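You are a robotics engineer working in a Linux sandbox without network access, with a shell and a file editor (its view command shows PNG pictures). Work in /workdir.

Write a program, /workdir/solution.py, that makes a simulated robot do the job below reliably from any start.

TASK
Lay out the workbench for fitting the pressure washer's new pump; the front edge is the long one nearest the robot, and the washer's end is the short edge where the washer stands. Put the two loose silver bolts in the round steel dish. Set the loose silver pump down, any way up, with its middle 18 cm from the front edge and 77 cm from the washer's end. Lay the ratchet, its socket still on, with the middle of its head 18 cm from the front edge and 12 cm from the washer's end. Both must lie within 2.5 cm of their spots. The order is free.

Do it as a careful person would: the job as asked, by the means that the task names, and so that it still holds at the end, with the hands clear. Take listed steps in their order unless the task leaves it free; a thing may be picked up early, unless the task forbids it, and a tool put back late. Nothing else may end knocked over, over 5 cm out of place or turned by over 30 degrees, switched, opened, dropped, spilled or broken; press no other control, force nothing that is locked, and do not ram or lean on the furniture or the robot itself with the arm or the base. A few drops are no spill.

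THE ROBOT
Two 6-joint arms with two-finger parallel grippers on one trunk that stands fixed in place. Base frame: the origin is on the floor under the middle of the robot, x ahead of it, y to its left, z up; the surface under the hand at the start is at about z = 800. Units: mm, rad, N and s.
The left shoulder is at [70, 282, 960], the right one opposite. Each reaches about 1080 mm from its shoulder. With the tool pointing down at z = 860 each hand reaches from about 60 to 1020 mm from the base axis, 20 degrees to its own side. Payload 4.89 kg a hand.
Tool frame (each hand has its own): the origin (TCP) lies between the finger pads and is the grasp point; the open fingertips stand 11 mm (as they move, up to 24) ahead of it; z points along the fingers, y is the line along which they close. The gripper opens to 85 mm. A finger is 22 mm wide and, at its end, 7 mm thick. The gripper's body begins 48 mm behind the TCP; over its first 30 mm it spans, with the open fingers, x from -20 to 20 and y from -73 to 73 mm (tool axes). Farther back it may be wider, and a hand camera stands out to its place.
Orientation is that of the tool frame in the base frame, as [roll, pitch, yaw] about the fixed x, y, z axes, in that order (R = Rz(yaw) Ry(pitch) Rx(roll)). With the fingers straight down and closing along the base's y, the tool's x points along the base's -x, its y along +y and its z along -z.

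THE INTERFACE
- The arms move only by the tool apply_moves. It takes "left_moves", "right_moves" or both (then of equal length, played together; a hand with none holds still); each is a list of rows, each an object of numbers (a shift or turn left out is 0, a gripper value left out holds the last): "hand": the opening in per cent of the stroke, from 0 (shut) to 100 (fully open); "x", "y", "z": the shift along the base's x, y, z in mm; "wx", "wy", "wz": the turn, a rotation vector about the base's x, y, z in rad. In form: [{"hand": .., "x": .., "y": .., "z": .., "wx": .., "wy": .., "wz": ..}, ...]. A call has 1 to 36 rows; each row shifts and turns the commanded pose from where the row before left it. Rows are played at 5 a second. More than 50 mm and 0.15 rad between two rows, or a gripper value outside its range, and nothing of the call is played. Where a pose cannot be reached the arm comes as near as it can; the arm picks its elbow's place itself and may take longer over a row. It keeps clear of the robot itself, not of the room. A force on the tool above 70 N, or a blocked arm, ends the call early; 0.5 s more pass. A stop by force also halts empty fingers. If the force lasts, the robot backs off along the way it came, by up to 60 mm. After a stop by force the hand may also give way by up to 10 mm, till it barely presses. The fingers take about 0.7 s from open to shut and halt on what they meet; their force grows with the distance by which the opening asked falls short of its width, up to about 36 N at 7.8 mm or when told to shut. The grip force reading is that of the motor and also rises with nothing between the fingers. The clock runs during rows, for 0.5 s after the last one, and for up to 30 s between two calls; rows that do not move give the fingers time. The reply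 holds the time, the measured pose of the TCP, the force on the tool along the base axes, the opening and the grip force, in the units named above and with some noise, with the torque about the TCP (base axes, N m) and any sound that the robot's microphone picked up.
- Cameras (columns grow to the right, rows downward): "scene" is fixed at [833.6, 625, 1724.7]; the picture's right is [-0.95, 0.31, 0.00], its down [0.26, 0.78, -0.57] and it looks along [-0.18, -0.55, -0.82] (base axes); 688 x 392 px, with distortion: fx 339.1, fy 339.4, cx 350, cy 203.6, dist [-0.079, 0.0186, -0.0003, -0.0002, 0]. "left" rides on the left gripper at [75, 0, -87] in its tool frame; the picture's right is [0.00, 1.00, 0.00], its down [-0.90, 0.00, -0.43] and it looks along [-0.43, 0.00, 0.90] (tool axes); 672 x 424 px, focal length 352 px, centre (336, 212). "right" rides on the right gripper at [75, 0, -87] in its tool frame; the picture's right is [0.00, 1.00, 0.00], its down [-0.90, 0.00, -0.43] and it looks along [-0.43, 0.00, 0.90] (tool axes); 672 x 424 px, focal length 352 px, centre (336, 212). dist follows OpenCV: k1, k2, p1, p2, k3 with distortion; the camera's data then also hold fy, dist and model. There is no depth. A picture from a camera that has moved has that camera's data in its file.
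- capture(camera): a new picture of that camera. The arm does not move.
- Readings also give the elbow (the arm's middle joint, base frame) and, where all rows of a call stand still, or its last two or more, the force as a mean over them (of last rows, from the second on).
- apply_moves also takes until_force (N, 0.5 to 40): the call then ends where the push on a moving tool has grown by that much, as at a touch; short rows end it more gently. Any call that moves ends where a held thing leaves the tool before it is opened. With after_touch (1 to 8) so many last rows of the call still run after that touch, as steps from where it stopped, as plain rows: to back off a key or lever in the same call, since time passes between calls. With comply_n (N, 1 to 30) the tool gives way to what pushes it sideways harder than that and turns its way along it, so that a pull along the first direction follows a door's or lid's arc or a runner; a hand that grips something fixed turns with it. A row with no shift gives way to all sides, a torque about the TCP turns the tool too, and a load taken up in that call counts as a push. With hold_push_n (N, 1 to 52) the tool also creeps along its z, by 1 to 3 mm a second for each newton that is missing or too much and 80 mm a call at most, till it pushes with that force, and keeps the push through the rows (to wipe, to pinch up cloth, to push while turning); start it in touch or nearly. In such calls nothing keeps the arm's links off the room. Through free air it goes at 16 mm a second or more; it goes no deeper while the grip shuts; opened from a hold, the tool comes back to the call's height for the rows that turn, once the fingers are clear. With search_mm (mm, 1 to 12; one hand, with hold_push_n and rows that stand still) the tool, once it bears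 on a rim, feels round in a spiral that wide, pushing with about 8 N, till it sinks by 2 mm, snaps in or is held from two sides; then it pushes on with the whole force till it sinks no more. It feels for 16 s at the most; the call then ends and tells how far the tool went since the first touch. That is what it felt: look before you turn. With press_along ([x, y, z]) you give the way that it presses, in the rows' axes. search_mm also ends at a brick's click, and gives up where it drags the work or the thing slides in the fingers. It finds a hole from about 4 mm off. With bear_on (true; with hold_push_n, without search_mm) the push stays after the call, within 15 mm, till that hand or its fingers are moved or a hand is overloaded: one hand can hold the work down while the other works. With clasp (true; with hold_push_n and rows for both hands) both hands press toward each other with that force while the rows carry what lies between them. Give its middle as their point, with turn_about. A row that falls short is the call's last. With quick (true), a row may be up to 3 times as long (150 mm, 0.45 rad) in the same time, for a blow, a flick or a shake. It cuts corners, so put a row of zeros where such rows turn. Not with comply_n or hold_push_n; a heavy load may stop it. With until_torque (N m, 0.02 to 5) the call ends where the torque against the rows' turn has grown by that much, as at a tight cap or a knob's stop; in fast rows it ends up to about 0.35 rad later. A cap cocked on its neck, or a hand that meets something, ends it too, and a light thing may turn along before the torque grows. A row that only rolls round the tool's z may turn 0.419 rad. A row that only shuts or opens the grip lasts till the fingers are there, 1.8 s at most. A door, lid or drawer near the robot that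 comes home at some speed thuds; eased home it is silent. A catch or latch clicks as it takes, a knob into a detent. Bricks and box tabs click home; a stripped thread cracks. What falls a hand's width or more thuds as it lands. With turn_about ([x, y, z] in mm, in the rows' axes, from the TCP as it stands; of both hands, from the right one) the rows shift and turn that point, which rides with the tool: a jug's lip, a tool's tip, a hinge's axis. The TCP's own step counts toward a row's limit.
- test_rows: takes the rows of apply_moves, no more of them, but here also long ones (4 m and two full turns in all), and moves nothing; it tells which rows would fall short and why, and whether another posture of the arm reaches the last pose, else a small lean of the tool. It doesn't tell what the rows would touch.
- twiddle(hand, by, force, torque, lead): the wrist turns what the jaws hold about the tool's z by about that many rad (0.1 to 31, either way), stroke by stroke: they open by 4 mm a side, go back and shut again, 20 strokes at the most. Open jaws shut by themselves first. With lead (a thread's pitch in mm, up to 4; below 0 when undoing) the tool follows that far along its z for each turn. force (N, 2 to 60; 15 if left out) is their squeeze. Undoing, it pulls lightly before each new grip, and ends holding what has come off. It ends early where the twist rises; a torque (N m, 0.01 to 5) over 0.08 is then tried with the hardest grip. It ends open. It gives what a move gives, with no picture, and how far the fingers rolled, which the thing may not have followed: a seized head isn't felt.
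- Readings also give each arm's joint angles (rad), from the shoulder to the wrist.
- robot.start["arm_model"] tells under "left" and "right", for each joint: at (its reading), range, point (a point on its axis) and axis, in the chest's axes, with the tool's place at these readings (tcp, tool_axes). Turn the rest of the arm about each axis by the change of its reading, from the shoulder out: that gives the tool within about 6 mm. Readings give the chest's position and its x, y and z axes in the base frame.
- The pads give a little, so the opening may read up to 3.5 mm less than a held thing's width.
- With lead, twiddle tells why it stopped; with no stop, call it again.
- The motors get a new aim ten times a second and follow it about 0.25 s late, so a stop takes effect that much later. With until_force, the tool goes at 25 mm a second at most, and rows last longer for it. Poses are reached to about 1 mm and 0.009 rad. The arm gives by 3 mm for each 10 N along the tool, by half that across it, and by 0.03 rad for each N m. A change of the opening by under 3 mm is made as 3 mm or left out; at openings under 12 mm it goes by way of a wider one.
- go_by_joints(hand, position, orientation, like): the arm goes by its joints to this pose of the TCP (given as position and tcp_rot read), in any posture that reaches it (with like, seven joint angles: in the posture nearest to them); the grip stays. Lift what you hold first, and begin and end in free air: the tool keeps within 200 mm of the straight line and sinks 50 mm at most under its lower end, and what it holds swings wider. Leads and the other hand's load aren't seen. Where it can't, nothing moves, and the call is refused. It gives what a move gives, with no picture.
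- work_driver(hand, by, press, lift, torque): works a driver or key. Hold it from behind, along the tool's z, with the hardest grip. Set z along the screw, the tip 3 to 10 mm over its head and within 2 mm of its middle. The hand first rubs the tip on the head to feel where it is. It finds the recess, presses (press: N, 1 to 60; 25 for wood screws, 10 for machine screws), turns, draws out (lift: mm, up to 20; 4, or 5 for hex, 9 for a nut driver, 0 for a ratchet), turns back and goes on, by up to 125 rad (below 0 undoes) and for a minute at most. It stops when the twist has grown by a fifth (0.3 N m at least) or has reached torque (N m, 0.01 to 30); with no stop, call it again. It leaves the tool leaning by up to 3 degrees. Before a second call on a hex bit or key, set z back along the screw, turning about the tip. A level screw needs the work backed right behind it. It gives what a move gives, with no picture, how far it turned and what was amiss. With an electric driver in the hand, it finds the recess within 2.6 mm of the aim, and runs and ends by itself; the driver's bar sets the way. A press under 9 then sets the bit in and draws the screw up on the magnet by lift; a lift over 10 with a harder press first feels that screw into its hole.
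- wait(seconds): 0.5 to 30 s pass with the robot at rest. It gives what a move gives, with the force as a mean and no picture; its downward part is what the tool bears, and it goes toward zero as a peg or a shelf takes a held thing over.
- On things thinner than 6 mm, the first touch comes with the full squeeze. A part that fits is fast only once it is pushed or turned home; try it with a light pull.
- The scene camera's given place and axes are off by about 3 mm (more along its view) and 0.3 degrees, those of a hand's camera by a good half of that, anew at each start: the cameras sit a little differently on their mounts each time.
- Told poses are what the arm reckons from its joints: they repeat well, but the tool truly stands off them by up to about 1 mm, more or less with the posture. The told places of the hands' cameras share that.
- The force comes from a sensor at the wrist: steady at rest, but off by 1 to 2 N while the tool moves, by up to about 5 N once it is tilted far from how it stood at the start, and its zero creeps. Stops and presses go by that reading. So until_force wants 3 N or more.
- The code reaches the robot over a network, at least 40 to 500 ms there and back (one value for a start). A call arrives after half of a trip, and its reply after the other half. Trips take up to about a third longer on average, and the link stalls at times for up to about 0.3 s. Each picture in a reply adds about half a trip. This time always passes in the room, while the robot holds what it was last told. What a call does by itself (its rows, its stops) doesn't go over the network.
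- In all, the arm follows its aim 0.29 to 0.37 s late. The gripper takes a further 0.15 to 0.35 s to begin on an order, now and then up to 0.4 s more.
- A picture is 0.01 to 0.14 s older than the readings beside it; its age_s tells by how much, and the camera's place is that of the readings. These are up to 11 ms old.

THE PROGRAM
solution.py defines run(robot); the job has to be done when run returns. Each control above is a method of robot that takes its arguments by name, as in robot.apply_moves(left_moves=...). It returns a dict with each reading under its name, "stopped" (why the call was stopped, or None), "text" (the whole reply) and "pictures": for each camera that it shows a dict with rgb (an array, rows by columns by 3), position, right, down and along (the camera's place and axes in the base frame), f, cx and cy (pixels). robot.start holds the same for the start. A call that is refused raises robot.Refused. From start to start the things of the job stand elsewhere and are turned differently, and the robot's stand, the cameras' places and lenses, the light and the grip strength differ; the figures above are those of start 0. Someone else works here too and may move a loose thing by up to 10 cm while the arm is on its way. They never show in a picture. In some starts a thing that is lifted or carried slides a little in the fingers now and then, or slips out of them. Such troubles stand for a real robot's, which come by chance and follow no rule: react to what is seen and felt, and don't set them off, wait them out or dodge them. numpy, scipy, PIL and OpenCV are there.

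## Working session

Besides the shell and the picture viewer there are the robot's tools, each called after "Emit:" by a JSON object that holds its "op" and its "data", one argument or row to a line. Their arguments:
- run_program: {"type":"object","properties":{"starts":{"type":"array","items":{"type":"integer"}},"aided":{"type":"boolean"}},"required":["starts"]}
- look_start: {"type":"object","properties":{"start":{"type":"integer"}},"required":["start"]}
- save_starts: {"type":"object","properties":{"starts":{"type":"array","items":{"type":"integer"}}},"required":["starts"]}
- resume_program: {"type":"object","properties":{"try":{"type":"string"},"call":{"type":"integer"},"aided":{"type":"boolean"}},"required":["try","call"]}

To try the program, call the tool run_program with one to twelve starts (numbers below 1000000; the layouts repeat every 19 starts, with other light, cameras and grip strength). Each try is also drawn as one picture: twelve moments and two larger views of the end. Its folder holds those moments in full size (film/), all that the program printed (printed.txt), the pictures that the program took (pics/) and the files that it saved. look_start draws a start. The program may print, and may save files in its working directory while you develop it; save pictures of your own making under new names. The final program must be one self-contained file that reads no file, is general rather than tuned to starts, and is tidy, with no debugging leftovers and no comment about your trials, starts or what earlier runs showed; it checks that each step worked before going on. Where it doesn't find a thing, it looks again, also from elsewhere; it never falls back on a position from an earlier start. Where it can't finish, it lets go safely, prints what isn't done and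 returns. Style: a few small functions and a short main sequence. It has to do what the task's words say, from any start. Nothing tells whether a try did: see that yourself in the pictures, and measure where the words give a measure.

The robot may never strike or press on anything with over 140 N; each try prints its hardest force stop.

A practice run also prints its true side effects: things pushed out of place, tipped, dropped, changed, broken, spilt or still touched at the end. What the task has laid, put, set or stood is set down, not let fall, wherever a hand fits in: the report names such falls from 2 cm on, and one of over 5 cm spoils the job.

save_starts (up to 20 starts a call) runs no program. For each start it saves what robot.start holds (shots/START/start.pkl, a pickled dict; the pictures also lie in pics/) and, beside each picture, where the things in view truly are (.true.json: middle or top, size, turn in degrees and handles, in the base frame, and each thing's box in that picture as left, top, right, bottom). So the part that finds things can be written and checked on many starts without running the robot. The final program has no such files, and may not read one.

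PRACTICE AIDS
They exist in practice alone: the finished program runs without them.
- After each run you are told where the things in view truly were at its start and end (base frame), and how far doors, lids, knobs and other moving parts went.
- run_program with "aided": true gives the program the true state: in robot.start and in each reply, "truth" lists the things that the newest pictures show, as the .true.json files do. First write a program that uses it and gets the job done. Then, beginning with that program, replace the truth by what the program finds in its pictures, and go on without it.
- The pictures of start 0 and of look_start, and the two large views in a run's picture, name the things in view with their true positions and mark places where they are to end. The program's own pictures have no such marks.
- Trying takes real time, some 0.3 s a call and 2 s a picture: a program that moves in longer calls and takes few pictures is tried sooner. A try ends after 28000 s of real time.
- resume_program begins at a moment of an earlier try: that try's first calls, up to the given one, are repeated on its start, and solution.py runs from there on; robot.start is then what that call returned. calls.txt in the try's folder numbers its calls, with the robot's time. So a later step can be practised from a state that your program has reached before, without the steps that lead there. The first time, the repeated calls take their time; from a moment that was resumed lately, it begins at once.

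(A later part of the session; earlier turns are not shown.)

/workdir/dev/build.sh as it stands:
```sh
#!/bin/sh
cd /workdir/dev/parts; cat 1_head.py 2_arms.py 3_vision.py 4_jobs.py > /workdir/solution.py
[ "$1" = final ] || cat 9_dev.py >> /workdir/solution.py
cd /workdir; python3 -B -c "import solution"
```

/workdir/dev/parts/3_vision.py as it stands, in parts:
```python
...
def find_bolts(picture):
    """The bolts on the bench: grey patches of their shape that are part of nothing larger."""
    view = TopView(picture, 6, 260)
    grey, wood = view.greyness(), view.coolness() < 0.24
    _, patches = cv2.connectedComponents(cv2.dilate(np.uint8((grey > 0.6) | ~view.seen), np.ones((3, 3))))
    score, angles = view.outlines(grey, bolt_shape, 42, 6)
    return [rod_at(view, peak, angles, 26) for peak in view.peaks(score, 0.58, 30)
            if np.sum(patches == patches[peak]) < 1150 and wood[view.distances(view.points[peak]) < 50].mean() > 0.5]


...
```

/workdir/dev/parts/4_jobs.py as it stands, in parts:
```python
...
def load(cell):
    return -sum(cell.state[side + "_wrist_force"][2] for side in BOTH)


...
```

```bash
cd /workdir; cat dev/parts/4_jobs.py dev/parts/9_dev.py; ls; ls runs 2>/dev/null | tail
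```

```text
# ---------------------------------------------------------------- looking

CAMERA = np.array([75.0, 0.0, -87.0])
SIGHT = unit(np.array([-0.3, 0.0, 0.95]))    # a line of sight that passes well clear of the fingers
SEARCH_GRID = [(450, 140), (280, 130), (330, 270), (550, 150), (170, 300), (110, 120), (430, 50),
               (200, 480)]


def view_of(target, distance, attitude):
    axes = axes_of(np.r_[target, attitude])
    return np.r_[target - axes @ (CAMERA + distance * SIGHT), attitude]


def look_with_left(cell, target):
    """A picture of a point on the bench, from as straight above as there is room for."""
    cell.travel(cell.best_pose(
        (0.5 * lean + (300 - distance) / 10, view_of(target, distance, np.r_[lean * heading(side)[:2], side]))
        for lean, side, distance in product(range(20, 65, 5), (25, 35, 45), (300, 270, 240))))
    return cell.picture("left")


def look_with_right(cell, target, distance, aslant=0):
    cell.move("right", view_of(target, distance, (-17, aslant, 180)))
    return cell.picture("right")


def stand_by(cell, side):
    if side == "left":
        cell.travel(np.r_[cell.spot((190, 150, 260)), 0, 0, 120])
    else:
        cell.move("right", np.r_[cell.spot((130, 780, 340)), -17, 0, 180])


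def survey_bench(cell):
    for ahead, aside in ((0, 0), (-50, 50), (20, -50)):
        cell.move("left", np.array([610 + ahead, 330 + aside, 1125, -22, 0, 180]))
        cell.move("right", np.array([610 + ahead, -220 + aside, 1125, -22, 0, 180]))
        found = find_bench(cell.picture("left"), cell.picture("right"))
        if found is not None:
            cell.corner, cell.front = found
            return True
    raise NotFound("the bench's corner was not found")


def locate_pump(cell):
    targets = [cell.spot((*place, FLANGE_HEIGHT)) for place in ((150, 600), (170, 750), (150, 470), (260, 650))]
    for target in targets if cell.pump is None else [cell.pump.top] + targets:
        pump = find_pump(look_with_right(cell, target, 290))
        if pump is not None:
            cell.pump = pump
            return
    raise NotFound("the pump was not found")


def locate_dish(cell, distance, aslant):
    """Find the dish with the right camera; returns the picture."""
    targets = [cell.spot((*place, 0)) for place in ((120, 390), (120, 290), (160, 500))]
    for target in targets if cell.dish is None else [cell.dish] + targets:
        picture = look_with_right(cell, target, distance, aslant)
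        dish = find_dish(picture)
        if dish is not None:
            cell.dish = dish
            return picture
    raise NotFound("the dish was not found")


def search(cell, name, find):
    """Look over the bench with the left camera, first where the thing was last known to be."""
    targets = [cell.last_seen[name]] if name in cell.last_seen else []
    for target in targets + [cell.spot((*place, 0)) for place in SEARCH_GRID]:
        for thing in find(look_with_left(cell, target)):
            cell.last_seen[name] = thing.grip
            return thing
    raise NotFound(f"no loose {name} was found")


# ---------------------------------------------------------------- taking and setting down

def grips_on(thing):
    """Poses that take a lying rod across its length; level and upright ones cost least."""
    for lean, toward, way in product(range(0, 50, 5), range(0, 360, 10), (1, -1)):
        fingers = heading(toward) * np.sin(np.radians(lean)) - UP * np.cos(np.radians(lean))
        closing = unit(np.cross(fingers, way * thing.direction))
        pose = pose_of(thing.grip - FINGERTIP * fingers, fingers, np.cross(closing, fingers))
        yield 0.3 * lean + 60 * abs(closing[2]) + ((pose[5] - 180) / 60) ** 2, pose


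def same_place(a, b):
    gap = a.grip - b.grip
    return (abs(gap @ turned(b.direction, 90)) < 7 and abs(gap @ b.direction) < 16
            and abs(a.direction @ b.direction) > 0.95)


def pick_up(cell, thing, find, thinnest, thickest):
    """Take a bolt or the ratchet in the left hand, with the fingertips just off the bench."""
    grip = cell.best_pose(grips_on(thing))
    cell.travel(drawn_back(grip, 60))
    if not any(same_place(seen, thing) for seen in find(cell.picture("left"))):
        raise Setback("it is no longer under the hand")
    cell.grip(30, "left")
    if not cell.feel("left", drawn_back(grip, 6), 4, 6):
        cell.feel("left", drawn_back(grip, -20), 1.5, 5)
    if cell.pose("left")[2] > grip[2] + 4:
        raise Setback("a finger met something above the bench")
    cell.shift(2 * UP, 2, "left")
    cell.grip(0, "left")
    if not thinnest < cell.width("left") < thickest:
        raise Setback("the fingers missed it")
    return cell.pose("left")


def ear_grips(pump):
    """The pump is too heavy for the friction of one hand, so each hand takes an ear of its flange."""
    ears = sorted(pump.ears, key=lambda ear: (bearing(ear) - 60) % 360)
    return {side: (ear, pose_of(pump.top + 77 * ear - 6 * pump.axis, unit(-pump.axis - 0.21 * ear), camera * ear))
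            for side, ear, camera in (("left", ears[0], 1), ("right", ears[2], -1))}


def take_pump(cell):
    """Grip the pump with both hands; returns the direction from its middle to between them."""
    (left_ear, left), (right_ear, right) = ear_grips(cell.pump).values()
    cell.move("right", drawn_back(right, 80))
    cell.travel(shifted(drawn_back(left, 80), 40 * UP))
    cell.move("left", drawn_back(left, 80))
    if not pump_still_there(cell.picture("right"), cell.pump, right_ear):
        cell.shift(50 * UP, 20, *BOTH)
        raise Setback("it is no longer under the hands")
    cell.grip(70, *BOTH)
    for side, grip in (("left", left), ("right", right)):
        if cell.feel(side, grip, 5, 8):
            raise Setback("a finger met the top of the pump")
    cell.grip(0, *BOTH)
    if not all(22 < cell.width(side) < 48 for side in BOTH):
        raise Setback("the fingers missed the pump's ears")
    return heading(bearing(left_ear + right_ear))


def load(cell):
    return -sum(cell.state[side + "_wrist_force"][2] for side in BOTH)


def set_down(cell):
    """Lower whatever the hands hold till it rests."""
    if cell.openings["right"] == 0:
        for _ in range(12):
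            if load(cell) > 5:
                cell.shift(-2.5 * UP, 3, *BOTH)
    elif cell.openings["left"] == 0 and cell.width("left") > 2:
        lowest = cell.pose("left")
        lowest[2] = BENCH_Z + 10
        cell.feel("left", lowest, 2.5, 5)


def let_go(cell):
    """Set down what is held, ease the fingers open and draw the hands back, wide open."""
    sides = [side for side in BOTH if cell.openings[side] < WIDE_OPEN]
    if not sides:
        return
    set_down(cell)
    cell.grip(70 if "right" in sides else max(cell.openings["left"], cell.width("left") + 14), *sides)
    cell.shift(3 * UP, 3, *sides)
    for side in sides:
        cell.move(side, drawn_back(cell.pose(side), 75), 20)
    cell.grip(WIDE_OPEN, *sides)


# ---------------------------------------------------------------- the jobs
# Each one looks first. It returns true if all is as it should be; else it does one step.

def off_by(point, goal):
    return np.linalg.norm((point - goal)[:2])


def lay_pump(cell):
    stand_by(cell, "left")
    locate_pump(cell)
    pump, goal = cell.pump, cell.spot(PUMP_SPOT)
    if off_by(pump.middle, goal) < NEAR_ENOUGH:
        return True
    swing = 8 * take_pump(cell)    # once lifted, it swings a little to hang under the hands
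    cell.shift(18 * UP, 3, *BOTH)
    if load(cell) < 12:
        raise Setback("it did not come up")
    way = (goal - swing - pump.middle) * (1, 1, 0)
    cell.shift(way, 12, *BOTH)
    cell.pump = pump._replace(top=pump.top + way, middle=pump.middle + way)
    let_go(cell)
    return False


def carry_over_dish(cell, held, beside):
    """Bring the held bolt over the dish, wherever that stands by then; beside is its place in it."""
    over = np.r_[held[:2], held[2] + 55, held[3:5] * 15 / max(15, np.linalg.norm(held[3:5])), held[5]]
    cell.shift(18 * UP, 10, "left")
    locate_dish(cell, 440, 35)
    over[:2] += (cell.dish - held[:3])[:2] * max(0, 1 - 200 / off_by(held[:3], cell.dish))
    cell.move("left", shifted(over, -37 * UP), 25)
    cell.move("left", over, 25)
    for _ in range(4):
        dish = cell.dish
        over[:2] = (dish + beside - FINGERTIP * axes_of(over)[:, 2])[:2]
        cell.move("left", over, 25)
        locate_dish(cell, 440, 35)
        if off_by(cell.dish, dish) < 12:
            return
    raise Setback("the dish does not stay put")


def dish_bolts(cell):
    stand_by(cell, "left")
    count = count_bolts(locate_dish(cell, 350, 8), cell.dish)
    if count >= 2:
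        return True
    stand_by(cell, "right")
    held = pick_up(cell, search(cell, "bolt", find_bolts), find_bolts, 3, 10)
    del cell.last_seen["bolt"]
    carry_over_dish(cell, held, (18 - 36 * count) * heading(held[5] + 90))
    if cell.width("left") < 3:
        raise Setback("the bolt has left the hand")
    let_go(cell)
    return False


def ratchet_layouts(cell, ratchet, held, goal):
    """Poses that have the held ratchet's head over its spot and its handle on the bench."""
    for turn in range(-180, 180, 5):
        tail = goal + 180 * turned(ratchet.direction, turn)
        from_front, from_end, _ = cell.place(tail)
        if from_front > 25 and 25 < from_end < 200 and (cell.dish is None or off_by(tail, cell.dish) > 120):
            tcp = goal + turned(held[:3] - ratchet.head, turn)
            lean = turned(np.r_[held[3:5], 0], turn)
            yield abs(turn) / 10, np.r_[tcp[:2], held[2] + 18, lean[:2], (held[5] + turn) % 360]


def lay_ratchet(cell):
    stand_by(cell, "right")
    ratchet, goal = search(cell, "ratchet", find_ratchets), cell.spot(RATCHET_SPOT)
    if off_by(ratchet.head, goal) < NEAR_ENOUGH:
        return True
    held = pick_up(cell, ratchet, find_ratchets, 9, 21)
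    cell.shift(18 * UP, 6, "left")
    cell.move("left", cell.best_pose(ratchet_layouts(cell, ratchet, held, goal)), 20)
    cell.last_seen["ratchet"] = cell.spot(RATCHET_SPOT + np.array([50, 0, 0]))
    let_go(cell)
    return False


# ---------------------------------------------------------------- main sequence

JOBS = {"the pump on its spot": lay_pump, "both bolts in the dish": dish_bolts,
        "the ratchet on its spot": lay_ratchet}


def attempt(cell, step):
    """Run a step; returns its result, or the trouble that cut it short."""
    try:
        return step(cell)
    except (Setback, cell.robot.Refused) as trouble:
        print(f"{step.__name__}: {trouble}")
        return trouble


def carry_out(cell, job):
    """Work at a job till it is seen to be done, letting go safely after each setback."""
    for _ in range(ATTEMPTS):
        outcome = attempt(cell, job)
        if outcome is True:
            return True
        attempt(cell, let_go)
        if isinstance(outcome, NotFound):
            break
    return False


def clear_hands(cell):
    for side in BOTH:
        stand_by(cell, side)


def run(robot):
    cell, undone = Cell(robot), list(JOBS)
    if carry_out(cell, survey_bench):
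        for _ in range(2):    # the second round checks that all still holds, and mends what doesn't
            undone = [name for name, job in JOBS.items() if not carry_out(cell, job)]
        attempt(cell, clear_hands)
    print("Not done: " + "; ".join(undone) if undone else "The workbench is laid out.")


import pickle
_run=run
def run(robot):
    global START
    START=robot.start
    n=[0]
    def picture(self,side):
        import sys
        r=self.robot.capture(camera=side); p=r['pictures'][side]; p['truth']=r.get('truth',[])
        f=sys._getframe(1); who=f.f_code.co_name
        if who.startswith('look_with'): who=f.f_back.f_code.co_name
        p['corner']=self.corner; p['front']=self.front
        pickle.dump(p,open('v%02d_%s_%s.pkl'%(n[0],side[0],who),'wb')); n[0]+=1
        return p
    Cell.picture=picture
    _play=Cell.play
    def play(self,rows,**kw):
        import sys
        try: return _play(self,rows,**kw)
        finally:
            s=self.state; f=sys._getframe(1)
            LOG.write('%6.1f %-6s %-14s'%(s['time_s'],f.f_code.co_name,f.f_back.f_code.co_name)+' | '.join('%s %s F%s T%s w%.1f'%(k[0],np.round(self.pose(k),1),np.round(s[k+'_wrist_force'],1),np.round(s[k+'_wrist_torque'],2),s[k+'_grip_width']) for k in rows)+' '+(s['stopped'] or '')[:40]+'\n'); LOG.flush()
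    Cell.play=play
    np.set_printoptions(suppress=True,linewidth=250)
    LOG=open('log.txt','w')
    _run(robot)
dev
pics
runs
shots
solution.py
start0
009_start11
009_start14
009_start15
009_start5
009_start6
009_start9
010_start20
010_start25
010_start33
011_start44
```

```bash
cd /workdir; sed -i 's/view.peaks(score, 0.58, 30)/view.peaks(score, 0.63, 30)/' dev/parts/3_vision.py; dev/build.sh
```

```text
(no output)
```

Emit:
{"op": "run_program", "data": {
  "starts": [101,102,103,104,105,106]
}}

```text
start 101: the program ran to its end; ended at 371 s after 141 calls; force stops 0; side effects: none; picture: runs/012_start101/film.png
truly, at the start (base frame, mm): pump bolt middle [795.0, 338.0, 806.0], turned -138.0 degrees; steel parts dish middle [506.0, 124.0, 821.0], turned -13.0 degrees; pump bolt middle [882.0, 368.0, 806.0], turned 30.0 degrees; new pump middle [536.0, -69.0, 869.0], turned -86.0 degrees; workbench top [833.0, -273.0, 800.0], turned -90.0 degrees; ratchet middle [940.0, 324.0, 813.0], turned -126.0 degrees; new pump drive sleeve middle [540.0, -60.0, 921.0], turned to 35.0 degrees (shut 0.0, open 360.0); new pump inlet nut middle [448.0, -107.0, 820.0], turned to 18.7 degrees (shut 0.0, open 360.0); socket middle [878.0, 270.0, 817.0], turned -126.0 degrees; right washer wheel middle [835.0, 37.0, 953.0], turned to 0.0 degrees (shut 0.0, open 360.0); fuel tank middle [970.0, 178.0, 1192.0], slid to -0.0 (shut 0.0, open 0.0); old pump inlet nut middle [966.0, 203.0, 876.0], turned to -0.0 degrees (shut 0.0, open 360.0); fuel cap middle [968.0, 175.0, 1272.0], turned -135.0 degrees; pressure hose middle [954.0, 296.0, 1360.0]; old pump middle [1043.0, 159.0, 937.0], turned -135.0 degrees; hose coupler middle [1006.0, 301.0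, 1356.0], turned -131.0 degrees
truly, at the end (base frame, mm): steel parts dish middle [506.0, 124.0, 821.0], turned -13.0 degrees; pump bolt middle [496.0, 105.0, 820.0], turned 33.0 degrees; new pump middle [590.0, -298.0, 869.0], turned -90.0 degrees; workbench top [833.0, -273.0, 800.0], turned -90.0 degrees; ratchet middle [650.0, 393.0, 813.0], turned -149.0 degrees; new pump drive sleeve middle [594.0, -290.0, 922.0], turned to 35.0 degrees (shut 0.0, open 360.0); ratchet reverse lever middle [605.0, 349.0, 817.0], turned to -25.0 degrees (shut -25.0, open 25.0); socket middle [572.0, 366.0, 817.0], turned -149.0 degrees; new pump inlet nut middle [501.0, -330.0, 818.0], turned to 30.8 degrees (shut 0.0, open 360.0); right washer wheel middle [835.0, 37.0, 953.0], turned to 0.0 degrees (shut 0.0, open 360.0); extension bar middle [702.0, -500.0, 807.0], turned 2.0 degrees; fuel tank middle [970.0, 178.0, 1192.0], slid to -0.0 (shut 0.0, open 0.0); spanner middle [550.0, -550.0, 804.0], turned -90.0 degrees; socket middle [815.0, -342.0, 813.0], turned -75.0 degrees; socket middle [815.0, -270.0, 813.0], turned -115.0 degrees; socket middle [819.0, -306.0, 813.0], turned -95.0 degrees
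truly, parts that move: new pump drive sleeve turns from 0 (shut) to 360 (open) degrees: 35 at the start, 35 to 35 on the way, 35 at the end; new pump inlet nut turns from 0 (shut) to 360 (open) degrees: 18.7 at the start, 18.7 to 31.1 on the way, 30.8 at the end; right washer wheel turns from 0 (shut) to 360 (open) degrees: 0 at the start, 0 to 0 on the way, 0 at the end; fuel tank slides from 0 (shut) to 0 (open) mm: -0 at the start, -0 to -0 on the way, -0 at the end; old pump inlet nut turns from 0 (shut) to 360 (open) degrees: -0 at the start, -0 to -0 on the way, -0 at the end; new pump soap barb slides from 0 (shut) to 0 (open) mm: 0 at the start, 0 to 0 on the way, 0 at the end; left washer wheel turns from 0 (shut) to 360 (open) degrees: 0 at the start, 0 to 0 on the way, 0 at the end; choke lever turns from -25 (shut) to 25 (open) degrees: 25 at the start, 25 to 25 on the way, 25 at the end
The workbench is laid out.

start 102: the program ran to its end; ended at 309 s after 119 calls; force stops 0; side effects: none; picture: runs/012_start102/film.png
truly, at the start (base frame, mm): pump bolt middle [845.0, 287.0, 806.0], turned -138.0 degrees; steel parts dish middle [595.0, 18.0, 821.0], turned -109.0 degrees; pump bolt middle [932.0, 317.0, 806.0], turned 30.0 degrees; new pump middle [593.0, -195.0, 869.0], turned -86.0 degrees; workbench top [882.0, -324.0, 800.0], turned -90.0 degrees; ratchet middle [990.0, 274.0, 813.0], turned -126.0 degrees; new pump drive sleeve middle [596.0, -186.0, 921.0], turned to 35.0 degrees (shut 0.0, open 360.0); new pump inlet nut middle [505.0, -233.0, 820.0], turned to 18.8 degrees (shut 0.0, open 360.0); new pump soap barb middle [561.0, -118.0, 855.0], slid to 0.0 (shut 0.0, open 0.0); hose coupler middle [943.0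, 246.0, 1169.0], turned -135.0 degrees; socket middle [865.0, -320.0, 813.0], turned -115.0 degrees; socket middle [869.0, -356.0, 813.0], turned -95.0 degrees; socket middle [865.0, -392.0, 813.0], turned -75.0 degrees; extension bar middle [752.0, -550.0, 807.0], turned 2.0 degrees; spanner middle [600.0, -600.0, 804.0], turned -90.0 degrees; right washer wheel middle [885.0, -14.0, 953.0], turned to 0.0 degrees (shut 0.0, open 360.0)
truly, at the end (base frame, mm): pump bolt middle [614.0, 18.0, 820.0], turned -136.0 degrees; steel parts dish middle [595.0, 18.0, 821.0], turned -109.0 degrees; pump bolt middle [585.0, -1.0, 820.0], turned 34.0 degrees; new pump middle [640.0, -344.0, 869.0], turned -84.0 degrees; workbench top [882.0, -324.0, 800.0], turned -90.0 degrees; ratchet middle [709.0, 339.0, 813.0], turned -154.0 degrees; new pump drive sleeve middle [643.0, -335.0, 922.0], turned to 35.0 degrees (shut 0.0, open 360.0); ratchet reverse lever middle [661.0, 300.0, 817.0], turned to -25.0 degrees (shut -25.0, open 25.0); socket middle [629.0, 320.0, 817.0], turned -154.0 degrees; hose coupler middle [943.0, 246.0, 1169.0], turned -135.0 degrees; new pump inlet nut middle [554.0, -384.0, 818.0], turned to 31.0 degrees (shut 0.0, open 360.0); right washer wheel middle [885.0, -14.0, 953.0], turned to 0.0 degrees (shut 0.0, open 360.0); extension bar middle [752.0, -550.0, 807.0], turned 2.0 degrees; fuel tank middle [1020.0, 128.0, 1192.0], slid to -0.0 (shut 0.0, open 0.0); spanner middle [600.0, -600.0, 804.0], turned -90.0 degrees; old pump inlet nut middle [1016.0, 153.0, 876.0], turned to -0.0 degrees (shut 0.0, open 360.0)
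truly, parts that move: new pump drive sleeve turns from 0 (shut) to 360 (open) degrees: 35 at the start, 35 to 35 on the way, 35 at the end; new pump inlet nut turns from 0 (shut) to 360 (open) degrees: 18.8 at the start, 18.8 to 31 on the way, 31 at the end; new pump soap barb slides from 0 (shut) to 0 (open) mm: 0 at the start, 0 to 0 on the way, 0 at the end; right washer wheel turns from 0 (shut) to 360 (open) degrees: 0 at the start, 0 to 0 on the way, 0 at the end; fuel tank slides from 0 (shut) to 0 (open) mm: -0 at the start, -0 to -0 on the way, -0 at the end; old pump inlet nut turns from 0 (shut) to 360 (open) degrees: -0 at the start, -0 to -0 on the way, -0 at the end; left washer wheel turns from 0 (shut) to 360 (open) degrees: 0 at the start, 0 to 0 on the way, 0 at the end; choke lever turns from -25 (shut) to 25 (open) degrees: 25 at the start, 25 to 25 on the way, 25 at the end
The workbench is laid out.

start 103: the program ran to its end; ended at 353 s after 122 calls; force stops 0; side effects: none; picture: runs/012_start103/film.png
truly, at the start (base frame, mm): pump bolt middle [845.0, 338.0, 806.0], turned -138.0 degrees; steel parts dish middle [612.0, 88.0, 821.0], turned 89.0 degrees; pump bolt middle [932.0, 368.0, 806.0], turned 30.0 degrees; new pump middle [671.0, -156.0, 869.0], turned -86.0 degrees; workbench top [883.0, -273.0, 800.0], turned -90.0 degrees; ratchet middle [990.0, 324.0, 813.0], turned -126.0 degrees; new pump drive sleeve middle [675.0, -147.0, 921.0], turned to 35.0 degrees (shut 0.0, open 360.0); new pump soap barb middle [639.0, -79.0, 855.0], slid to 0.0 (shut 0.0, open 0.0); new pump inlet nut middle [583.0, -194.0, 820.0], turned to 18.7 degrees (shut 0.0, open 360.0); hose coupler middle [943.0, 296.0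, 1169.0], turned -135.0 degrees
truly, at the end (base frame, mm): pump bolt middle [633.0, 88.0, 820.0], turned -149.0 degrees; steel parts dish middle [612.0, 88.0, 821.0], turned 89.0 degrees; pump bolt middle [603.0, 68.0, 820.0], turned 33.0 degrees; new pump middle [650.0, -294.0, 868.0], turned -85.0 degrees; workbench top [883.0, -273.0, 800.0], turned -90.0 degrees; ratchet middle [705.0, 395.0, 813.0], turned -149.0 degrees; new pump drive sleeve middle [660.0, -281.0, 919.0], turned to 35.0 degrees (shut 0.0, open 360.0); ratchet reverse lever middle [660.0, 352.0, 817.0], turned to -25.0 degrees (shut -25.0, open 25.0); socket middle [627.0, 369.0, 817.0], turned -149.0 degrees; hose coupler middle [943.0, 296.0, 1169.0], turned -135.0 degrees; new pump inlet nut middle [557.0, -335.0, 832.0], turned to 30.7 degrees (shut 0.0, open 360.0); right washer wheel middle [885.0, 37.0, 953.0], turned to 0.0 degrees (shut 0.0, open 360.0); extension bar middle [752.0, -500.0, 807.0], turned 2.0 degrees; fuel tank middle [1020.0, 178.0, 1192.0], slid to -0.0 (shut 0.0, open 0.0); spanner middle [600.0, -550.0, 804.0], turned -90.0 degrees; old pump inlet nut middle [1016.0, 203.0, 876.0], turned to -0.0 degrees (shut 0.0, open 360.0)
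truly, parts that move: new pump drive sleeve turns from 0 (shut) to 360 (open) degrees: 35 at the start, 35 to 35 on the way, 35 at the end; new pump soap barb slides from 0 (shut) to 0 (open) mm: 0 at the start, 0 to 0 on the way, 0 at the end; new pump inlet nut turns from 0 (shut) to 360 (open) degrees: 18.7 at the start, 18.7 to 30.7 on the way, 30.7 at the end; right washer wheel turns from 0 (shut) to 360 (open) degrees: 0 at the start, 0 to 0 on the way, 0 at the end; fuel tank slides from 0 (shut) to 0 (open) mm: -0 at the start, -0 to -0 on the way, -0 at the end; old pump inlet nut turns from 0 (shut) to 360 (open) degrees: -0 at the start, -0 to -0 on the way, -0 at the end; left washer wheel turns from 0 (shut) to 360 (open) degrees: 0 at the start, 0 to 0 on the way, 0 at the end; ratchet reverse lever turns from -25 (shut) to 25 (open) degrees: -25 at the start, -25 to -25 on the way, -25 at the end
The workbench is laid out.

start 104: the program ran to its end; ended at 305 s after 121 calls; force stops 0; side effects: none; picture: runs/012_start104/film.png
truly, at the start (base frame, mm): pump bolt middle [845.0, 237.0, 806.0], turned -138.0 degrees; steel parts dish middle [562.0, 8.0, 821.0], turned 76.0 degrees; pump bolt middle [932.0, 267.0, 806.0], turned 30.0 degrees; new pump middle [584.0, -225.0, 869.0], turned -86.0 degrees; workbench top [882.0, -374.0, 800.0], turned -90.0 degrees; ratchet middle [990.0, 224.0, 813.0], turned -126.0 degrees; new pump drive sleeve middle [587.0, -216.0, 921.0], turned to 35.0 degrees (shut 0.0, open 360.0); new pump inlet nut middle [496.0, -263.0, 820.0], turned to 18.9 degrees (shut 0.0, open 360.0); socket middle [865.0, -370.0, 813.0], turned -115.0 degrees; socket middle [869.0, -406.0, 813.0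], turned -95.0 degrees; socket middle [865.0, -442.0, 813.0], turned -75.0 degrees; right washer wheel middle [885.0, -64.0, 953.0], turned to 0.0 degrees (shut 0.0, open 360.0); socket middle [869.0, -478.0, 813.0], turned -55.0 degrees; extension bar middle [752.0, -600.0, 807.0], turned 2.0 degrees; spanner middle [600.0, -650.0, 804.0], turned -90.0 degrees
truly, at the end (base frame, mm): pump bolt middle [578.0, 5.0, 820.0], turned -136.0 degrees; steel parts dish middle [562.0, 8.0, 821.0], turned 76.0 degrees; pump bolt middle [551.0, -15.0, 820.0], turned 34.0 degrees; new pump middle [638.0, -401.0, 869.0], turned -87.0 degrees; workbench top [882.0, -374.0, 800.0], turned -90.0 degrees; ratchet middle [704.0, 290.0, 813.0], turned -154.0 degrees; new pump drive sleeve middle [641.0, -393.0, 922.0], turned to 35.0 degrees (shut 0.0, open 360.0); ratchet reverse lever middle [656.0, 251.0, 817.0], turned to -25.0 degrees (shut -25.0, open 25.0); socket middle [624.0, 271.0, 817.0], turned -154.0 degrees; hose coupler middle [943.0, 196.0, 1169.0], turned -135.0 degrees; new pump inlet nut middle [550.0, -438.0, 818.0], turned to 31.2 degrees (shut 0.0, open 360.0); right washer wheel middle [885.0, -64.0, 953.0], turned to 0.0 degrees (shut 0.0, open 360.0); extension bar middle [752.0, -600.0, 807.0], turned 2.0 degrees; spanner middle [600.0, -650.0, 804.0], turned -90.0 degrees; fuel tank middle [1020.0, 78.0, 1192.0], slid to -0.0 (shut 0.0, open 0.0); old pump inlet nut middle [1016.0, 103.0, 876.0], turned to -0.0 degrees (shut 0.0, open 360.0)
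truly, parts that move: new pump drive sleeve turns from 0 (shut) to 360 (open) degrees: 35 at the start, 35 to 35 on the way, 35 at the end; new pump inlet nut turns from 0 (shut) to 360 (open) degrees: 18.9 at the start, 18.9 to 31.2 on the way, 31.2 at the end; right washer wheel turns from 0 (shut) to 360 (open) degrees: 0 at the start, 0 to 0 on the way, 0 at the end; fuel tank slides from 0 (shut) to 0 (open) mm: -0 at the start, -0 to -0 on the way, -0 at the end; old pump inlet nut turns from 0 (shut) to 360 (open) degrees: -0 at the start, -0 to -0 on the way, -0 at the end; new pump soap barb slides from 0 (shut) to 0 (open) mm: 0 at the start, 0 to 0 on the way, 0 at the end; left washer wheel turns from 0 (shut) to 360 (open) degrees: 0 at the start, 0 to 0 on the way, 0 at the end; ratchet reverse lever turns from -25 (shut) to 25 (open) degrees: -25 at the start, -25 to -25 on the way, -25 at the end
The workbench is laid out.

start 105: the program ran to its end; ended at 307 s after 122 calls; force stops 0; side effects: none; picture: runs/012_start105/film.png
truly, at the start (base frame, mm): pump bolt middle [795.0, 338.0, 806.0], turned -138.0 degrees; steel parts dish middle [542.0, 158.0, 821.0], turned 164.0 degrees; pump bolt middle [882.0, 367.0, 806.0], turned 30.0 degrees; new pump middle [510.0, -52.0, 869.0], turned -86.0 degrees; workbench top [832.0, -274.0, 800.0], turned -90.0 degrees; ratchet middle [940.0, 324.0, 813.0], turned -126.0 degrees; new pump drive sleeve middle [513.0, -43.0, 921.0], turned to 35.0 degrees (shut 0.0, open 360.0); hose coupler middle [893.0, 296.0, 1169.0], turned -135.0 degrees; socket middle [815.0, -270.0, 813.0], turned -115.0 degrees; socket middle [819.0, -306.0, 813.0], turned -95.0 degrees; socket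 middle [815.0, -342.0, 813.0], turned -75.0 degrees; socket middle [819.0, -378.0, 813.0], turned -55.0 degrees; right washer wheel middle [835.0, 36.0, 953.0], turned to 0.0 degrees (shut 0.0, open 360.0); extension bar middle [702.0, -500.0, 807.0], turned 2.0 degrees; socket middle [878.0, 269.0, 817.0], turned -126.0 degrees; fuel tank middle [970.0, 178.0, 1192.0], slid to -0.0 (shut 0.0, open 0.0)
truly, at the end (base frame, mm): pump bolt middle [554.0, 161.0, 820.0], turned -136.0 degrees; steel parts dish middle [542.0, 158.0, 821.0], turned 164.0 degrees; pump bolt middle [528.0, 140.0, 820.0], turned 34.0 degrees; new pump middle [599.0, -299.0, 868.0], turned -84.0 degrees; workbench top [832.0, -274.0, 800.0], turned -90.0 degrees; ratchet middle [658.0, 390.0, 813.0], turned -154.0 degrees; new pump drive sleeve middle [608.0, -286.0, 919.0], turned to 35.0 degrees (shut 0.0, open 360.0); ratchet reverse lever middle [610.0, 350.0, 817.0], turned to -25.0 degrees (shut -25.0, open 25.0); socket middle [578.0, 370.0, 817.0], turned -154.0 degrees; hose coupler middle [893.0, 296.0, 1169.0], turned -135.0 degrees; new pump inlet nut middle [506.0, -341.0, 832.0], turned to 31.6 degrees (shut 0.0, open 360.0); right washer wheel middle [835.0, 36.0, 953.0], turned to 0.0 degrees (shut 0.0, open 360.0); extension bar middle [702.0, -500.0, 807.0], turned 2.0 degrees; fuel tank middle [970.0, 178.0, 1192.0], slid to -0.0 (shut 0.0, open 0.0); spanner middle [550.0, -550.0, 804.0], turned -90.0 degrees; socket middle [815.0, -342.0, 813.0], turned -75.0 degrees
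truly, parts that move: new pump drive sleeve turns from 0 (shut) to 360 (open) degrees: 35 at the start, 35 to 35 on the way, 35 at the end; right washer wheel turns from 0 (shut) to 360 (open) degrees: 0 at the start, 0 to 0 on the way, 0 at the end; fuel tank slides from 0 (shut) to 0 (open) mm: -0 at the start, -0 to -0 on the way, -0 at the end; new pump soap barb slides from 0 (shut) to 0 (open) mm: 0 at the start, 0 to 0 on the way, 0 at the end; new pump inlet nut turns from 0 (shut) to 360 (open) degrees: 18.8 at the start, 18.8 to 31.6 on the way, 31.6 at the end; left washer wheel turns from 0 (shut) to 360 (open) degrees: 0 at the start, 0 to 0 on the way, 0 at the end; choke lever turns from -25 (shut) to 25 (open) degrees: 25 at the start, 25 to 25 on the way, 25 at the end; fuel valve turns from -25 (shut) to 25 (open) degrees: -25 at the start, -25 to -25 on the way, -25 at the end
The workbench is laid out.

start 106: the program ran to its end; ended at 296 s after 120 calls; force stops 0; side effects: none; picture: runs/012_start106/film.png
truly, at the start (base frame, mm): pump bolt middle [795.0, 238.0, 806.0], turned -138.0 degrees; steel parts dish middle [524.0, 21.0, 821.0], turned -21.0 degrees; pump bolt middle [882.0, 267.0, 806.0], turned 30.0 degrees; new pump middle [621.0, -256.0, 869.0], turned -86.0 degrees; workbench top [832.0, -374.0, 800.0], turned -90.0 degrees; ratchet middle [940.0, 224.0, 813.0], turned -126.0 degrees; new pump drive sleeve middle [624.0, -247.0, 921.0], turned to 35.0 degrees (shut 0.0, open 360.0); new pump inlet nut middle [533.0, -294.0, 820.0], turned to 18.7 degrees (shut 0.0, open 360.0); new pump soap barb middle [589.0, -179.0, 855.0], slid to 0.0 (shut 0.0, open 0.0); hose coupler middle [893.0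, 196.0, 1169.0], turned -135.0 degrees; right washer wheel middle [835.0, -64.0, 953.0], turned to 0.0 degrees (shut 0.0, open 360.0); socket middle [815.0, -370.0, 813.0], turned -115.0 degrees; socket middle [878.0, 169.0, 817.0], turned -126.0 degrees; socket middle [819.0, -406.0, 813.0], turned -95.0 degrees; socket middle [815.0, -442.0, 813.0], turned -75.0 degrees; extension bar middle [702.0, -600.0, 807.0], turned 2.0 degrees
truly, at the end (base frame, mm): pump bolt middle [545.0, 22.0, 820.0], turned -136.0 degrees; steel parts dish middle [524.0, 21.0, 821.0], turned -21.0 degrees; pump bolt middle [516.0, 1.0, 820.0], turned 34.0 degrees; new pump middle [601.0, -396.0, 868.0], turned -85.0 degrees; workbench top [832.0, -374.0, 800.0], turned -90.0 degrees; ratchet middle [651.0, 293.0, 813.0], turned -149.0 degrees; new pump drive sleeve middle [611.0, -383.0, 919.0], turned to 35.0 degrees (shut 0.0, open 360.0); ratchet reverse lever middle [606.0, 250.0, 817.0], turned to -25.0 degrees (shut -25.0, open 25.0); socket middle [572.0, 267.0, 817.0], turned -149.0 degrees; hose coupler middle [893.0, 196.0, 1169.0], turned -135.0 degrees; new pump inlet nut middle [508.0, -437.0, 832.0], turned to 30.9 degrees (shut 0.0, open 360.0); right washer wheel middle [835.0, -64.0, 953.0], turned to 0.0 degrees (shut 0.0, open 360.0); extension bar middle [702.0, -600.0, 807.0], turned 2.0 degrees; spanner middle [550.0, -650.0, 804.0], turned -90.0 degrees; fuel tank middle [970.0, 78.0, 1192.0], slid to -0.0 (shut 0.0, open 0.0); socket middle [815.0, -442.0, 813.0], turned -75.0 degrees
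truly, parts that move: new pump drive sleeve turns from 0 (shut) to 360 (open) degrees: 35 at the start, 35 to 35 on the way, 35 at the end; new pump inlet nut turns from 0 (shut) to 360 (open) degrees: 18.7 at the start, 18.7 to 30.9 on the way, 30.9 at the end; new pump soap barb slides from 0 (shut) to 0 (open) mm: 0 at the start, 0 to 0 on the way, 0 at the end; right washer wheel turns from 0 (shut) to 360 (open) degrees: 0 at the start, 0 to 0 on the way, 0 at the end; fuel tank slides from 0 (shut) to 0 (open) mm: -0 at the start, -0 to -0 on the way, -0 at the end; choke lever turns from -25 (shut) to 25 (open) degrees: 25 at the start, 25 to 25 on the way, 25 at the end; fuel valve turns from -25 (shut) to 25 (open) degrees: -25 at the start, -25 to -25 on the way, -25 at the end; ratchet reverse lever turns from -25 (shut) to 25 (open) degrees: -25 at the start, -25 to -25 on the way, -25 at the end
The workbench is laid out.
```

```bash
cd /workdir; ls runs/012_start101 | head -80; cut -c1-150 runs/012_start101/log.txt | tail -75; python3 - <<'E'
import json,glob
f=sorted(glob.glob('shots/0/pics/*scene*.true.json')+glob.glob('shots/0/*scene*.true.json'))[0]
d=json.load(open(f))
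for t in (d if isinstance(d,list) else d.get('things',d)):
    if 'bench' in str(t) or 'ratchet' in str(t): print(t)
E
```

```text
calls.txt
film
film.png
log.txt
pics
printed.txt
solution.py
v00_l_survey_bench.pkl
v01_r_survey_bench.pkl
v02_r_locate_pump.pkl
v03_r_take_pump.pkl
v04_r_locate_pump.pkl
v05_r_locate_dish.pkl
v06_l_search.pkl
v07_l_pick_up.pkl
v08_r_locate_dish.pkl
v09_r_locate_dish.pkl
v10_r_locate_dish.pkl
v11_l_search.pkl
v12_l_pick_up.pkl
v13_r_locate_dish.pkl
v14_r_locate_dish.pkl
v15_r_locate_dish.pkl
v16_l_search.pkl
v17_l_pick_up.pkl
v18_l_search.pkl
v19_r_locate_pump.pkl
v20_r_take_pump.pkl
v21_r_locate_pump.pkl
v22_r_locate_dish.pkl
v23_l_search.pkl
 122.1 move   look_with_rightr [ 542.5  -71.8 1074.   -17.    34.9  180. ] F[-0.1  0.6  1.1] T[-0.14 -0.03  0.03] w85.1 
 127.0 feel   set_down      l [491.5 109.9 842.   11.5  -9.7 143.9] F[-0.7 -0.5  1.4] T[ 0.08 -0.07  0.03] w7.6 stopped in row 19 (left hand): the for
 128.9 grip   let_go        l [491.4 109.9 842.   11.5  -9.7 143.9] F[-0.1 -0.4  0.9] T[0.06 0.01 0.01] w21.3 
 130.7 shift  let_go        l [491.8 109.9 844.9  11.5  -9.7 143.9] F[-0.1 -0.3  0.2] T[ 0.03 -0.01 -0.01] w21.3 
 133.0 move   let_go        l [476.3 122.5 917.1  11.6  -9.7 143.9] F[-0.2 -0.3  0. ] T[ 0.04 -0.02 -0.01] w21.3 
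 135.3 grip   let_go        l [476.3 122.4 917.1  11.5  -9.7 143.9] F[-0.3 -0.3  0. ] T[ 0.04 -0.04  0.  ] w85.1 
 138.5 move   travel        l [ 600.4  321.2 1060.2   -0.2   -0.   119.9] F[ 0.3 -0.2  0.3] T[ 0.03  0.03 -0.02] w85.1 
 140.9 move   look_with_rightr [ 549.9   85.5 1042.3  -17.2    8.   180.1] F[-0.1  0.   0.5] T[-0.02 -0.04 -0.01] w85.1 
 145.5 move   stand_by      r [ 543.4 -308.8 1140.4  -16.8    0.1  180.3] F[-0.4  1.2 -0.8] T[-0.2   0.    0.04] w85.1 
 151.4 move   travel        l [769.2 289.1 972.4  31.5  14.9  25.2] F[-0.2  0.1  1.5] T[-0.08  0.05 -0.01] w85.1 
 158.7 move   travel        l [793.1 349.8 888.2   2.   -4.4 114. ] F[-0.1 -0.2 -0.1] T[ 0.03 -0.01  0.  ] w85.1 
 162.1 grip   pick_up       l [793.1 349.8 888.3   2.   -4.4 114. ] F[ 0.  -0.3  0.3] T[0.04 0.01 0.  ] w30.0 
 165.7 feel   pick_up       l [794.3 346.  835.2   1.5  -4.7 114. ] F[-0.4  0.1  0.5] T[-0.03 -0.06  0.01] w30.0 
 168.7 feel   pick_up       l [795.4 345.4 824.3   1.5  -4.7 114. ] F[-0.3 -0.1  1.9] T[ 0.02 -0.04  0.02] w30.0 stopped in row 11 (left hand): the fo
 170.3 shift  pick_up       l [794.8 345.  826.5   1.5  -4.7 114. ] F[-0.2 -0.1 -0.2] T[ 0.   -0.04  0.  ] w30.0 
 172.7 grip   pick_up       l [794.8 345.  826.6   1.5  -4.7 114. ] F[-0.1  0.2  0.1] T[-0.02 -0.01  0.  ] w7.6 
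 174.5 shift  carry_over_dishl [794.6 345.  844.    1.5  -4.7 114. ] F[-0.1  0.1 -0.4] T[-0.02 -0.03 -0.01] w7.6 
 177.6 move   look_with_rightr [ 542.7  -69.5 1075.   -16.9   34.9  180. ] F[-0.4 -0.3  1.2] T[-0.07 -0.08 -0.03] w85.1 
 180.9 move   carry_over_dishl [664.7 243.8 844.9   1.5  -4.7 114. ] F[-0.4  0.5 -0.2] T[-0.07 -0.04 -0.01] w7.6 
 182.6 move   carry_over_dishl [664.3 244.6 881.5   1.5  -4.7 114. ] F[ 0.   0.  -0.9] T[-0.02  0.   -0.02] w7.6 
 185.9 move   carry_over_dishl [522.1 131.2 880.9   1.5  -4.8 114. ] F[-0.2 -0.1 -0.2] T[ 0.01 -0.03 -0.02] w7.6 
 187.1 move   look_with_rightr [ 542.4  -71.  1074.1  -16.9   34.9  180. ] F[-0.4  0.8  1.3] T[-0.19 -0.06  0.01] w85.1 
 192.1 feel   set_down      l [522.1 130.9 840.2   1.5  -4.7 114. ] F[ 0.1 -0.1  0.7] T[-0.01 -0.01  0.01] w7.6 stopped in row 19 (left hand): the for
 193.9 grip   let_go        l [522.1 130.9 840.2   1.5  -4.8 114. ] F[0.1 0.1 0.4] T[-0.02  0.01  0.01] w21.3 
 195.5 shift  let_go        l [522.3 131.  843.3   1.5  -4.8 114. ] F[ 0.2 -0.6 -0.4] T[ 0.07  0.01 -0.01] w21.3 
 197.7 move   let_go        l [519.5 137.6 917.6   1.7  -4.8 114. ] F[-0.5 -0.2 -0.4] T[ 0.   -0.08  0.  ] w21.3 
 200.0 grip   let_go        l [519.6 137.6 917.5   1.7  -4.8 114. ] F[-0.4 -0.5 -0.2] T[ 0.06 -0.07  0.  ] w84.7 
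 203.0 move   travel        l [ 600.9  321.2 1060.8   -0.1   -0.   119.7] F[-0.1 -0.5 -0.2] T[ 0.06 -0.04  0.01] w84.7 
 205.4 move   look_with_rightr [ 548.2   87.  1042.2  -16.8    8.   179.8] F[ 0.3 -0.2  0.5] T[-0.01  0.01 -0.01] w85.1 
 210.0 move   stand_by      r [ 544.2 -309.8 1140.4  -17.2    0.1  180.1] F[0.2 1.3 0.1] T[-0.19  0.03  0.05] w85.1 
 215.9 move   travel        l [768.2 288.9 971.9  31.6  14.9  25.4] F[-0.3  0.5  0.9] T[-0.1   0.   -0.05] w84.7 
 231.3 move   travel        l [ 601.3  321.4 1030.     8.2  -23.4  234.4] F[-0.5 -1.  -0.5] T[ 0.07 -0.08  0.03] w84.7 
 235.3 move   travel        l [929.5 347.1 889.1   8.5 -23.6 234.1] F[-1.1 -0.7 -0.2] T[ 0.05 -0.16  0.07] w84.7 
 240.9 grip   pick_up       l [929.5 347.2 889.2   8.5 -23.6 234.1] F[-0.8 -0.8 -0.2] T[ 0.07 -0.12  0.06] w30.0 
 244.5 feel   pick_up       l [938.1 326.3 840.4   8.7 -23.4 234.6] F[-0.5 -0.9  0.3] T[ 0.11 -0.06  0.05] w30.0 
 247.4 feel   pick_up       l [939.  321.7 830.7   8.7 -23.4 234.6] F[-0.7 -1.   0.9] T[ 0.11 -0.03  0.04] w30.0 stopped in row 11 (left hand): the fo
 249.0 shift  pick_up       l [939.1 321.7 832.3   8.7 -23.5 234.6] F[-0.3 -0.7 -0.4] T[ 0.05 -0.05  0.02] w30.0 
 251.1 grip   pick_up       l [939.1 321.8 832.2   8.5 -23.6 234.1] F[-1.1 -0.6 -0.3] T[ 0.13 -0.09  0.  ] w12.3 
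 253.3 shift  lay_ratchet   l [938.5 322.  849.9   8.5 -23.5 234.1] F[-0.4 -0.8 -3.6] T[ 0.09 -0.09  0.01] w12.3 
 258.9 move   lay_ratchet   l [646.3 393.1 850.9  -2.3 -25.1 209.4] F[ 0.  -1.  -3.5] T[ 0.11 -0.06 -0.02] w12.3 
 261.7 feel   set_down      l [646.5 393.5 832.3  -2.1 -25.1 209.4] F[ 0.  -0.7 -2.7] T[ 0.03 -0.02  0.01] w12.3 stopped in row 10 (left hand): the fo
 263.5 grip   let_go        l [646.5 393.5 832.4  -2.1 -25.1 209.4] F[ 0.  -1.2 -0.5] T[ 0.08 -0.02  0.  ] w26.8 
 265.1 shift  let_go        l [646.5 393.4 835.2  -2.1 -25.1 209.4] F[-0.3 -1.  -0.7] T[ 0.05 -0.04  0.  ] w26.8 
 267.3 move   let_go        l [649.1 424.6 902.9  -2.1 -25.1 209.4] F[-0.4 -0.8 -1.2] T[ 0.   -0.08 -0.01] w26.8 
 270.0 grip   let_go        l [649.1 424.6 902.8  -2.1 -25.1 209.4] F[-0.4 -0.6 -0.9] T[-0.02 -0.07  0.  ] w84.7 
 271.2 move   stand_by      r [ 543.4 -308.6 1140.4  -17.2    0.1  180.1] F[-0.4  0.7 -0.3] T[-0.12 -0.04  0.04] w85.1 
 281.9 move   travel        l [591.8 328.8 992.4  17.9   8.6  25. ] F[-0.2  0.   0.7] T[-0.02 -0.02  0.  ] w84.7 
 290.6 move   travel        l [ 600.8  321.1 1060.3    0.     0.1  119.9] F[-0.1  0.1 -0.1] T[-0.04 -0.03 -0.01] w84.7 
 292.6 move   look_with_rightr [ 656.5 -273.5 1126.   -16.7   -0.1  180.1] F[0.  0.7 0.2] T[-0.12 -0.05  0.02] w85.1 
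 295.8 move   take_pump     r [ 717.5 -258.3  994.1  -21.9  -11.1  180. ] F[-0.1  0.4  0. ] T[-0.09 -0.01  0.02] w85.1 
 300.8 move   travel        l [ 566.1 -185.6 1045.    -2.1  -20.4  129.7] F[ 0.  -0.7 -0.4] T[ 0.03  0.02 -0.01] w84.7 
 302.2 move   take_pump     l [ 567.3 -186.4 1005.9   -2.1  -20.4  129.7] F[ 0.2 -1.1 -0.4] T[ 0.1   0.03 -0.01] w84.7 
 304.4 grip   take_pump     l [ 567.3 -186.4 1005.9   -2.1  -20.4  129.7] F[ 0.2 -1.2  0.2] T[ 0.14  0.02 -0.01] w69.9 | r [ 717.4 -258.5  994.3  -21.
 308.7 feel   take_pump     l [ 564.2 -213.7  931.1   -2.   -20.   129.2] F[-0.4 -0.6 -0.3] T[ 0.03 -0.06  0.03] w69.9 
 312.9 feel   take_pump     r [ 688.3 -273.7  921.1  -21.9  -11.1  180. ] F[0.7 0.6 0.5] T[-0.08  0.06  0.02] w69.9 
 314.9 grip   take_pump     l [ 564.2 -213.5  931.1   -1.7  -20.3  129.2] F[-0.2 -0.2  0.4] T[-0.11  0.1  -0.06] w34.8 | r [ 688.3 -273.5  921.2  -21.
 318.1 shift  lay_pump      l [ 563.2 -213.4  942.7   -1.5  -19.3  129.3] F[ -5.5   2.1 -13.5] T[ 0.5  -0.42 -0.08] w34.4 | r [ 689.7 -274.8  935.6  -
 319.9 shift  lay_pump      l [ 552.7 -232.2  943.1   -1.5  -19.3  129.3] F[ -4.5   1.4 -13.7] T[ 0.53 -0.37 -0.07] w34.4 | r [ 679.2 -293.6  935.9  -
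 321.6 shift  set_down      l [ 553.  -232.   941.5   -1.5  -19.4  129.3] F[ -4.2   2.3 -13.7] T[ 0.36 -0.34 -0.02] w34.4 | r [ 679.7 -293.3  934.4  -
 323.2 shift  set_down      l [ 553.3 -231.6  941.3   -1.5  -19.6  129.2] F[-4.9  3.3 -9.1] T[ 0.39 -0.31 -0.08] w34.4 | r [ 679.9 -293.3  934.2  -21.
 324.8 shift  set_down      l [ 553.3 -231.4  940.8   -1.5  -19.8  129.3] F[-3.5  4.9 -6.5] T[ 0.24 -0.18 -0.01] w34.4 | r [ 680.1 -292.6  934.   -21.
 326.4 shift  set_down      l [ 553.5 -230.9  940.5   -1.7  -20.1  129.4] F[-3.9  6.4 -3. ] T[ 0.21 -0.1  -0.01] w34.4 | r [ 680.3 -292.1  933.8  -21.
 328.9 grip   let_go        l [ 553.4 -230.9  940.4   -1.5  -20.   129.4] F[ 0.1 -0.9 -0.2] T[ 0.09  0.   -0.02] w69.9 | r [ 680.2 -292.2  933.8  -21.
 330.5 shift  let_go        l [ 554.1 -231.5  942.5   -2.   -20.3  129.4] F[ 0.1 -1.1 -0.1] T[ 0.1   0.   -0.03] w69.9 | r [ 678.8 -291.9  932.7  -21.
 332.7 move   let_go        l [ 556.6 -206.2 1013.1   -2.   -20.3  129.4] F[-0.5 -0.8 -0.9] T[ 0.03 -0.07 -0.01] w69.9 
 335.0 move   let_go        r [ 705.2 -277.7 1000.5  -21.4  -11.2  180.3] F[-0.2  0.4 -0.1] T[-0.09 -0.02  0.02] w69.9 
 336.8 grip   let_go        l [ 556.6 -206.2 1013.    -2.   -20.3  129.4] F[ 0.  -1.1 -0.7] T[ 0.07 -0.01 -0.03] w85.1 | r [ 705.2 -277.7 1000.5  -21.
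 341.8 move   travel        l [ 600.6  321.7 1059.1    0.2   -0.2  120.1] F[ 0.2 -0.2  0. ] T[ 0.02 -0.01  0.  ] w85.1 
 344.0 move   look_with_rightr [ 646.3 -291.3 1124.3  -17.1   -0.1  180.2] F[ 0.   0.7 -0.5] T[-0.1   0.03  0.01] w85.1 
 346.1 move   travel        l [ 600.3  321.6 1060.2   -0.     0.2  120.1] F[ 0.3 -0.1 -0.4] T[0.01 0.01 0.  ] w85.1 
 350.3 move   look_with_rightr [ 550.1   88.8 1042.6  -17.1    8.   179.6] F[0.2 0.4 0.4] T[-0.07  0.02  0.  ] w85.1 
 354.9 move   stand_by      r [ 544.3 -308.9 1139.7  -16.9   -0.1  180.2] F[-0.1  0.8 -0.6] T[-0.13  0.03  0.  ] w85.1 
 360.6 move   travel        l [ 594.   361.2 1006.1   17.7    8.6   25. ] F[-0.1  0.   0.5] T[-0.02 -0.02  0.  ] w85.1 
 369.4 move   travel        l [ 600.8  321.5 1060.7    0.1    0.5  119.6] F[-0.2 -0.3 -0.3] T[ 0.04 -0.04  0.  ] w85.1 
 370.6 move   stand_by      r [ 542.6 -308.5 1140.2  -16.9   -0.1  180.2] F[0.  0.8 0.2] T[-0.1  -0.01  0.01] w85.1 
{'name': 'workbench', 'top': [882.0, -274.0, 800.0], 'size': [1473.0, 815.0], 'yaw': -90.0}
{'name': 'ratchet', 'centre': [990.0, 324.0, 813.0], 'size': [198.0, 33.0, 29.0], 'yaw': -126.0, 'tilt': 90, 'foot_top_z': [792.0, 834.0], 'box': [239, 292, 278, 367]}
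```

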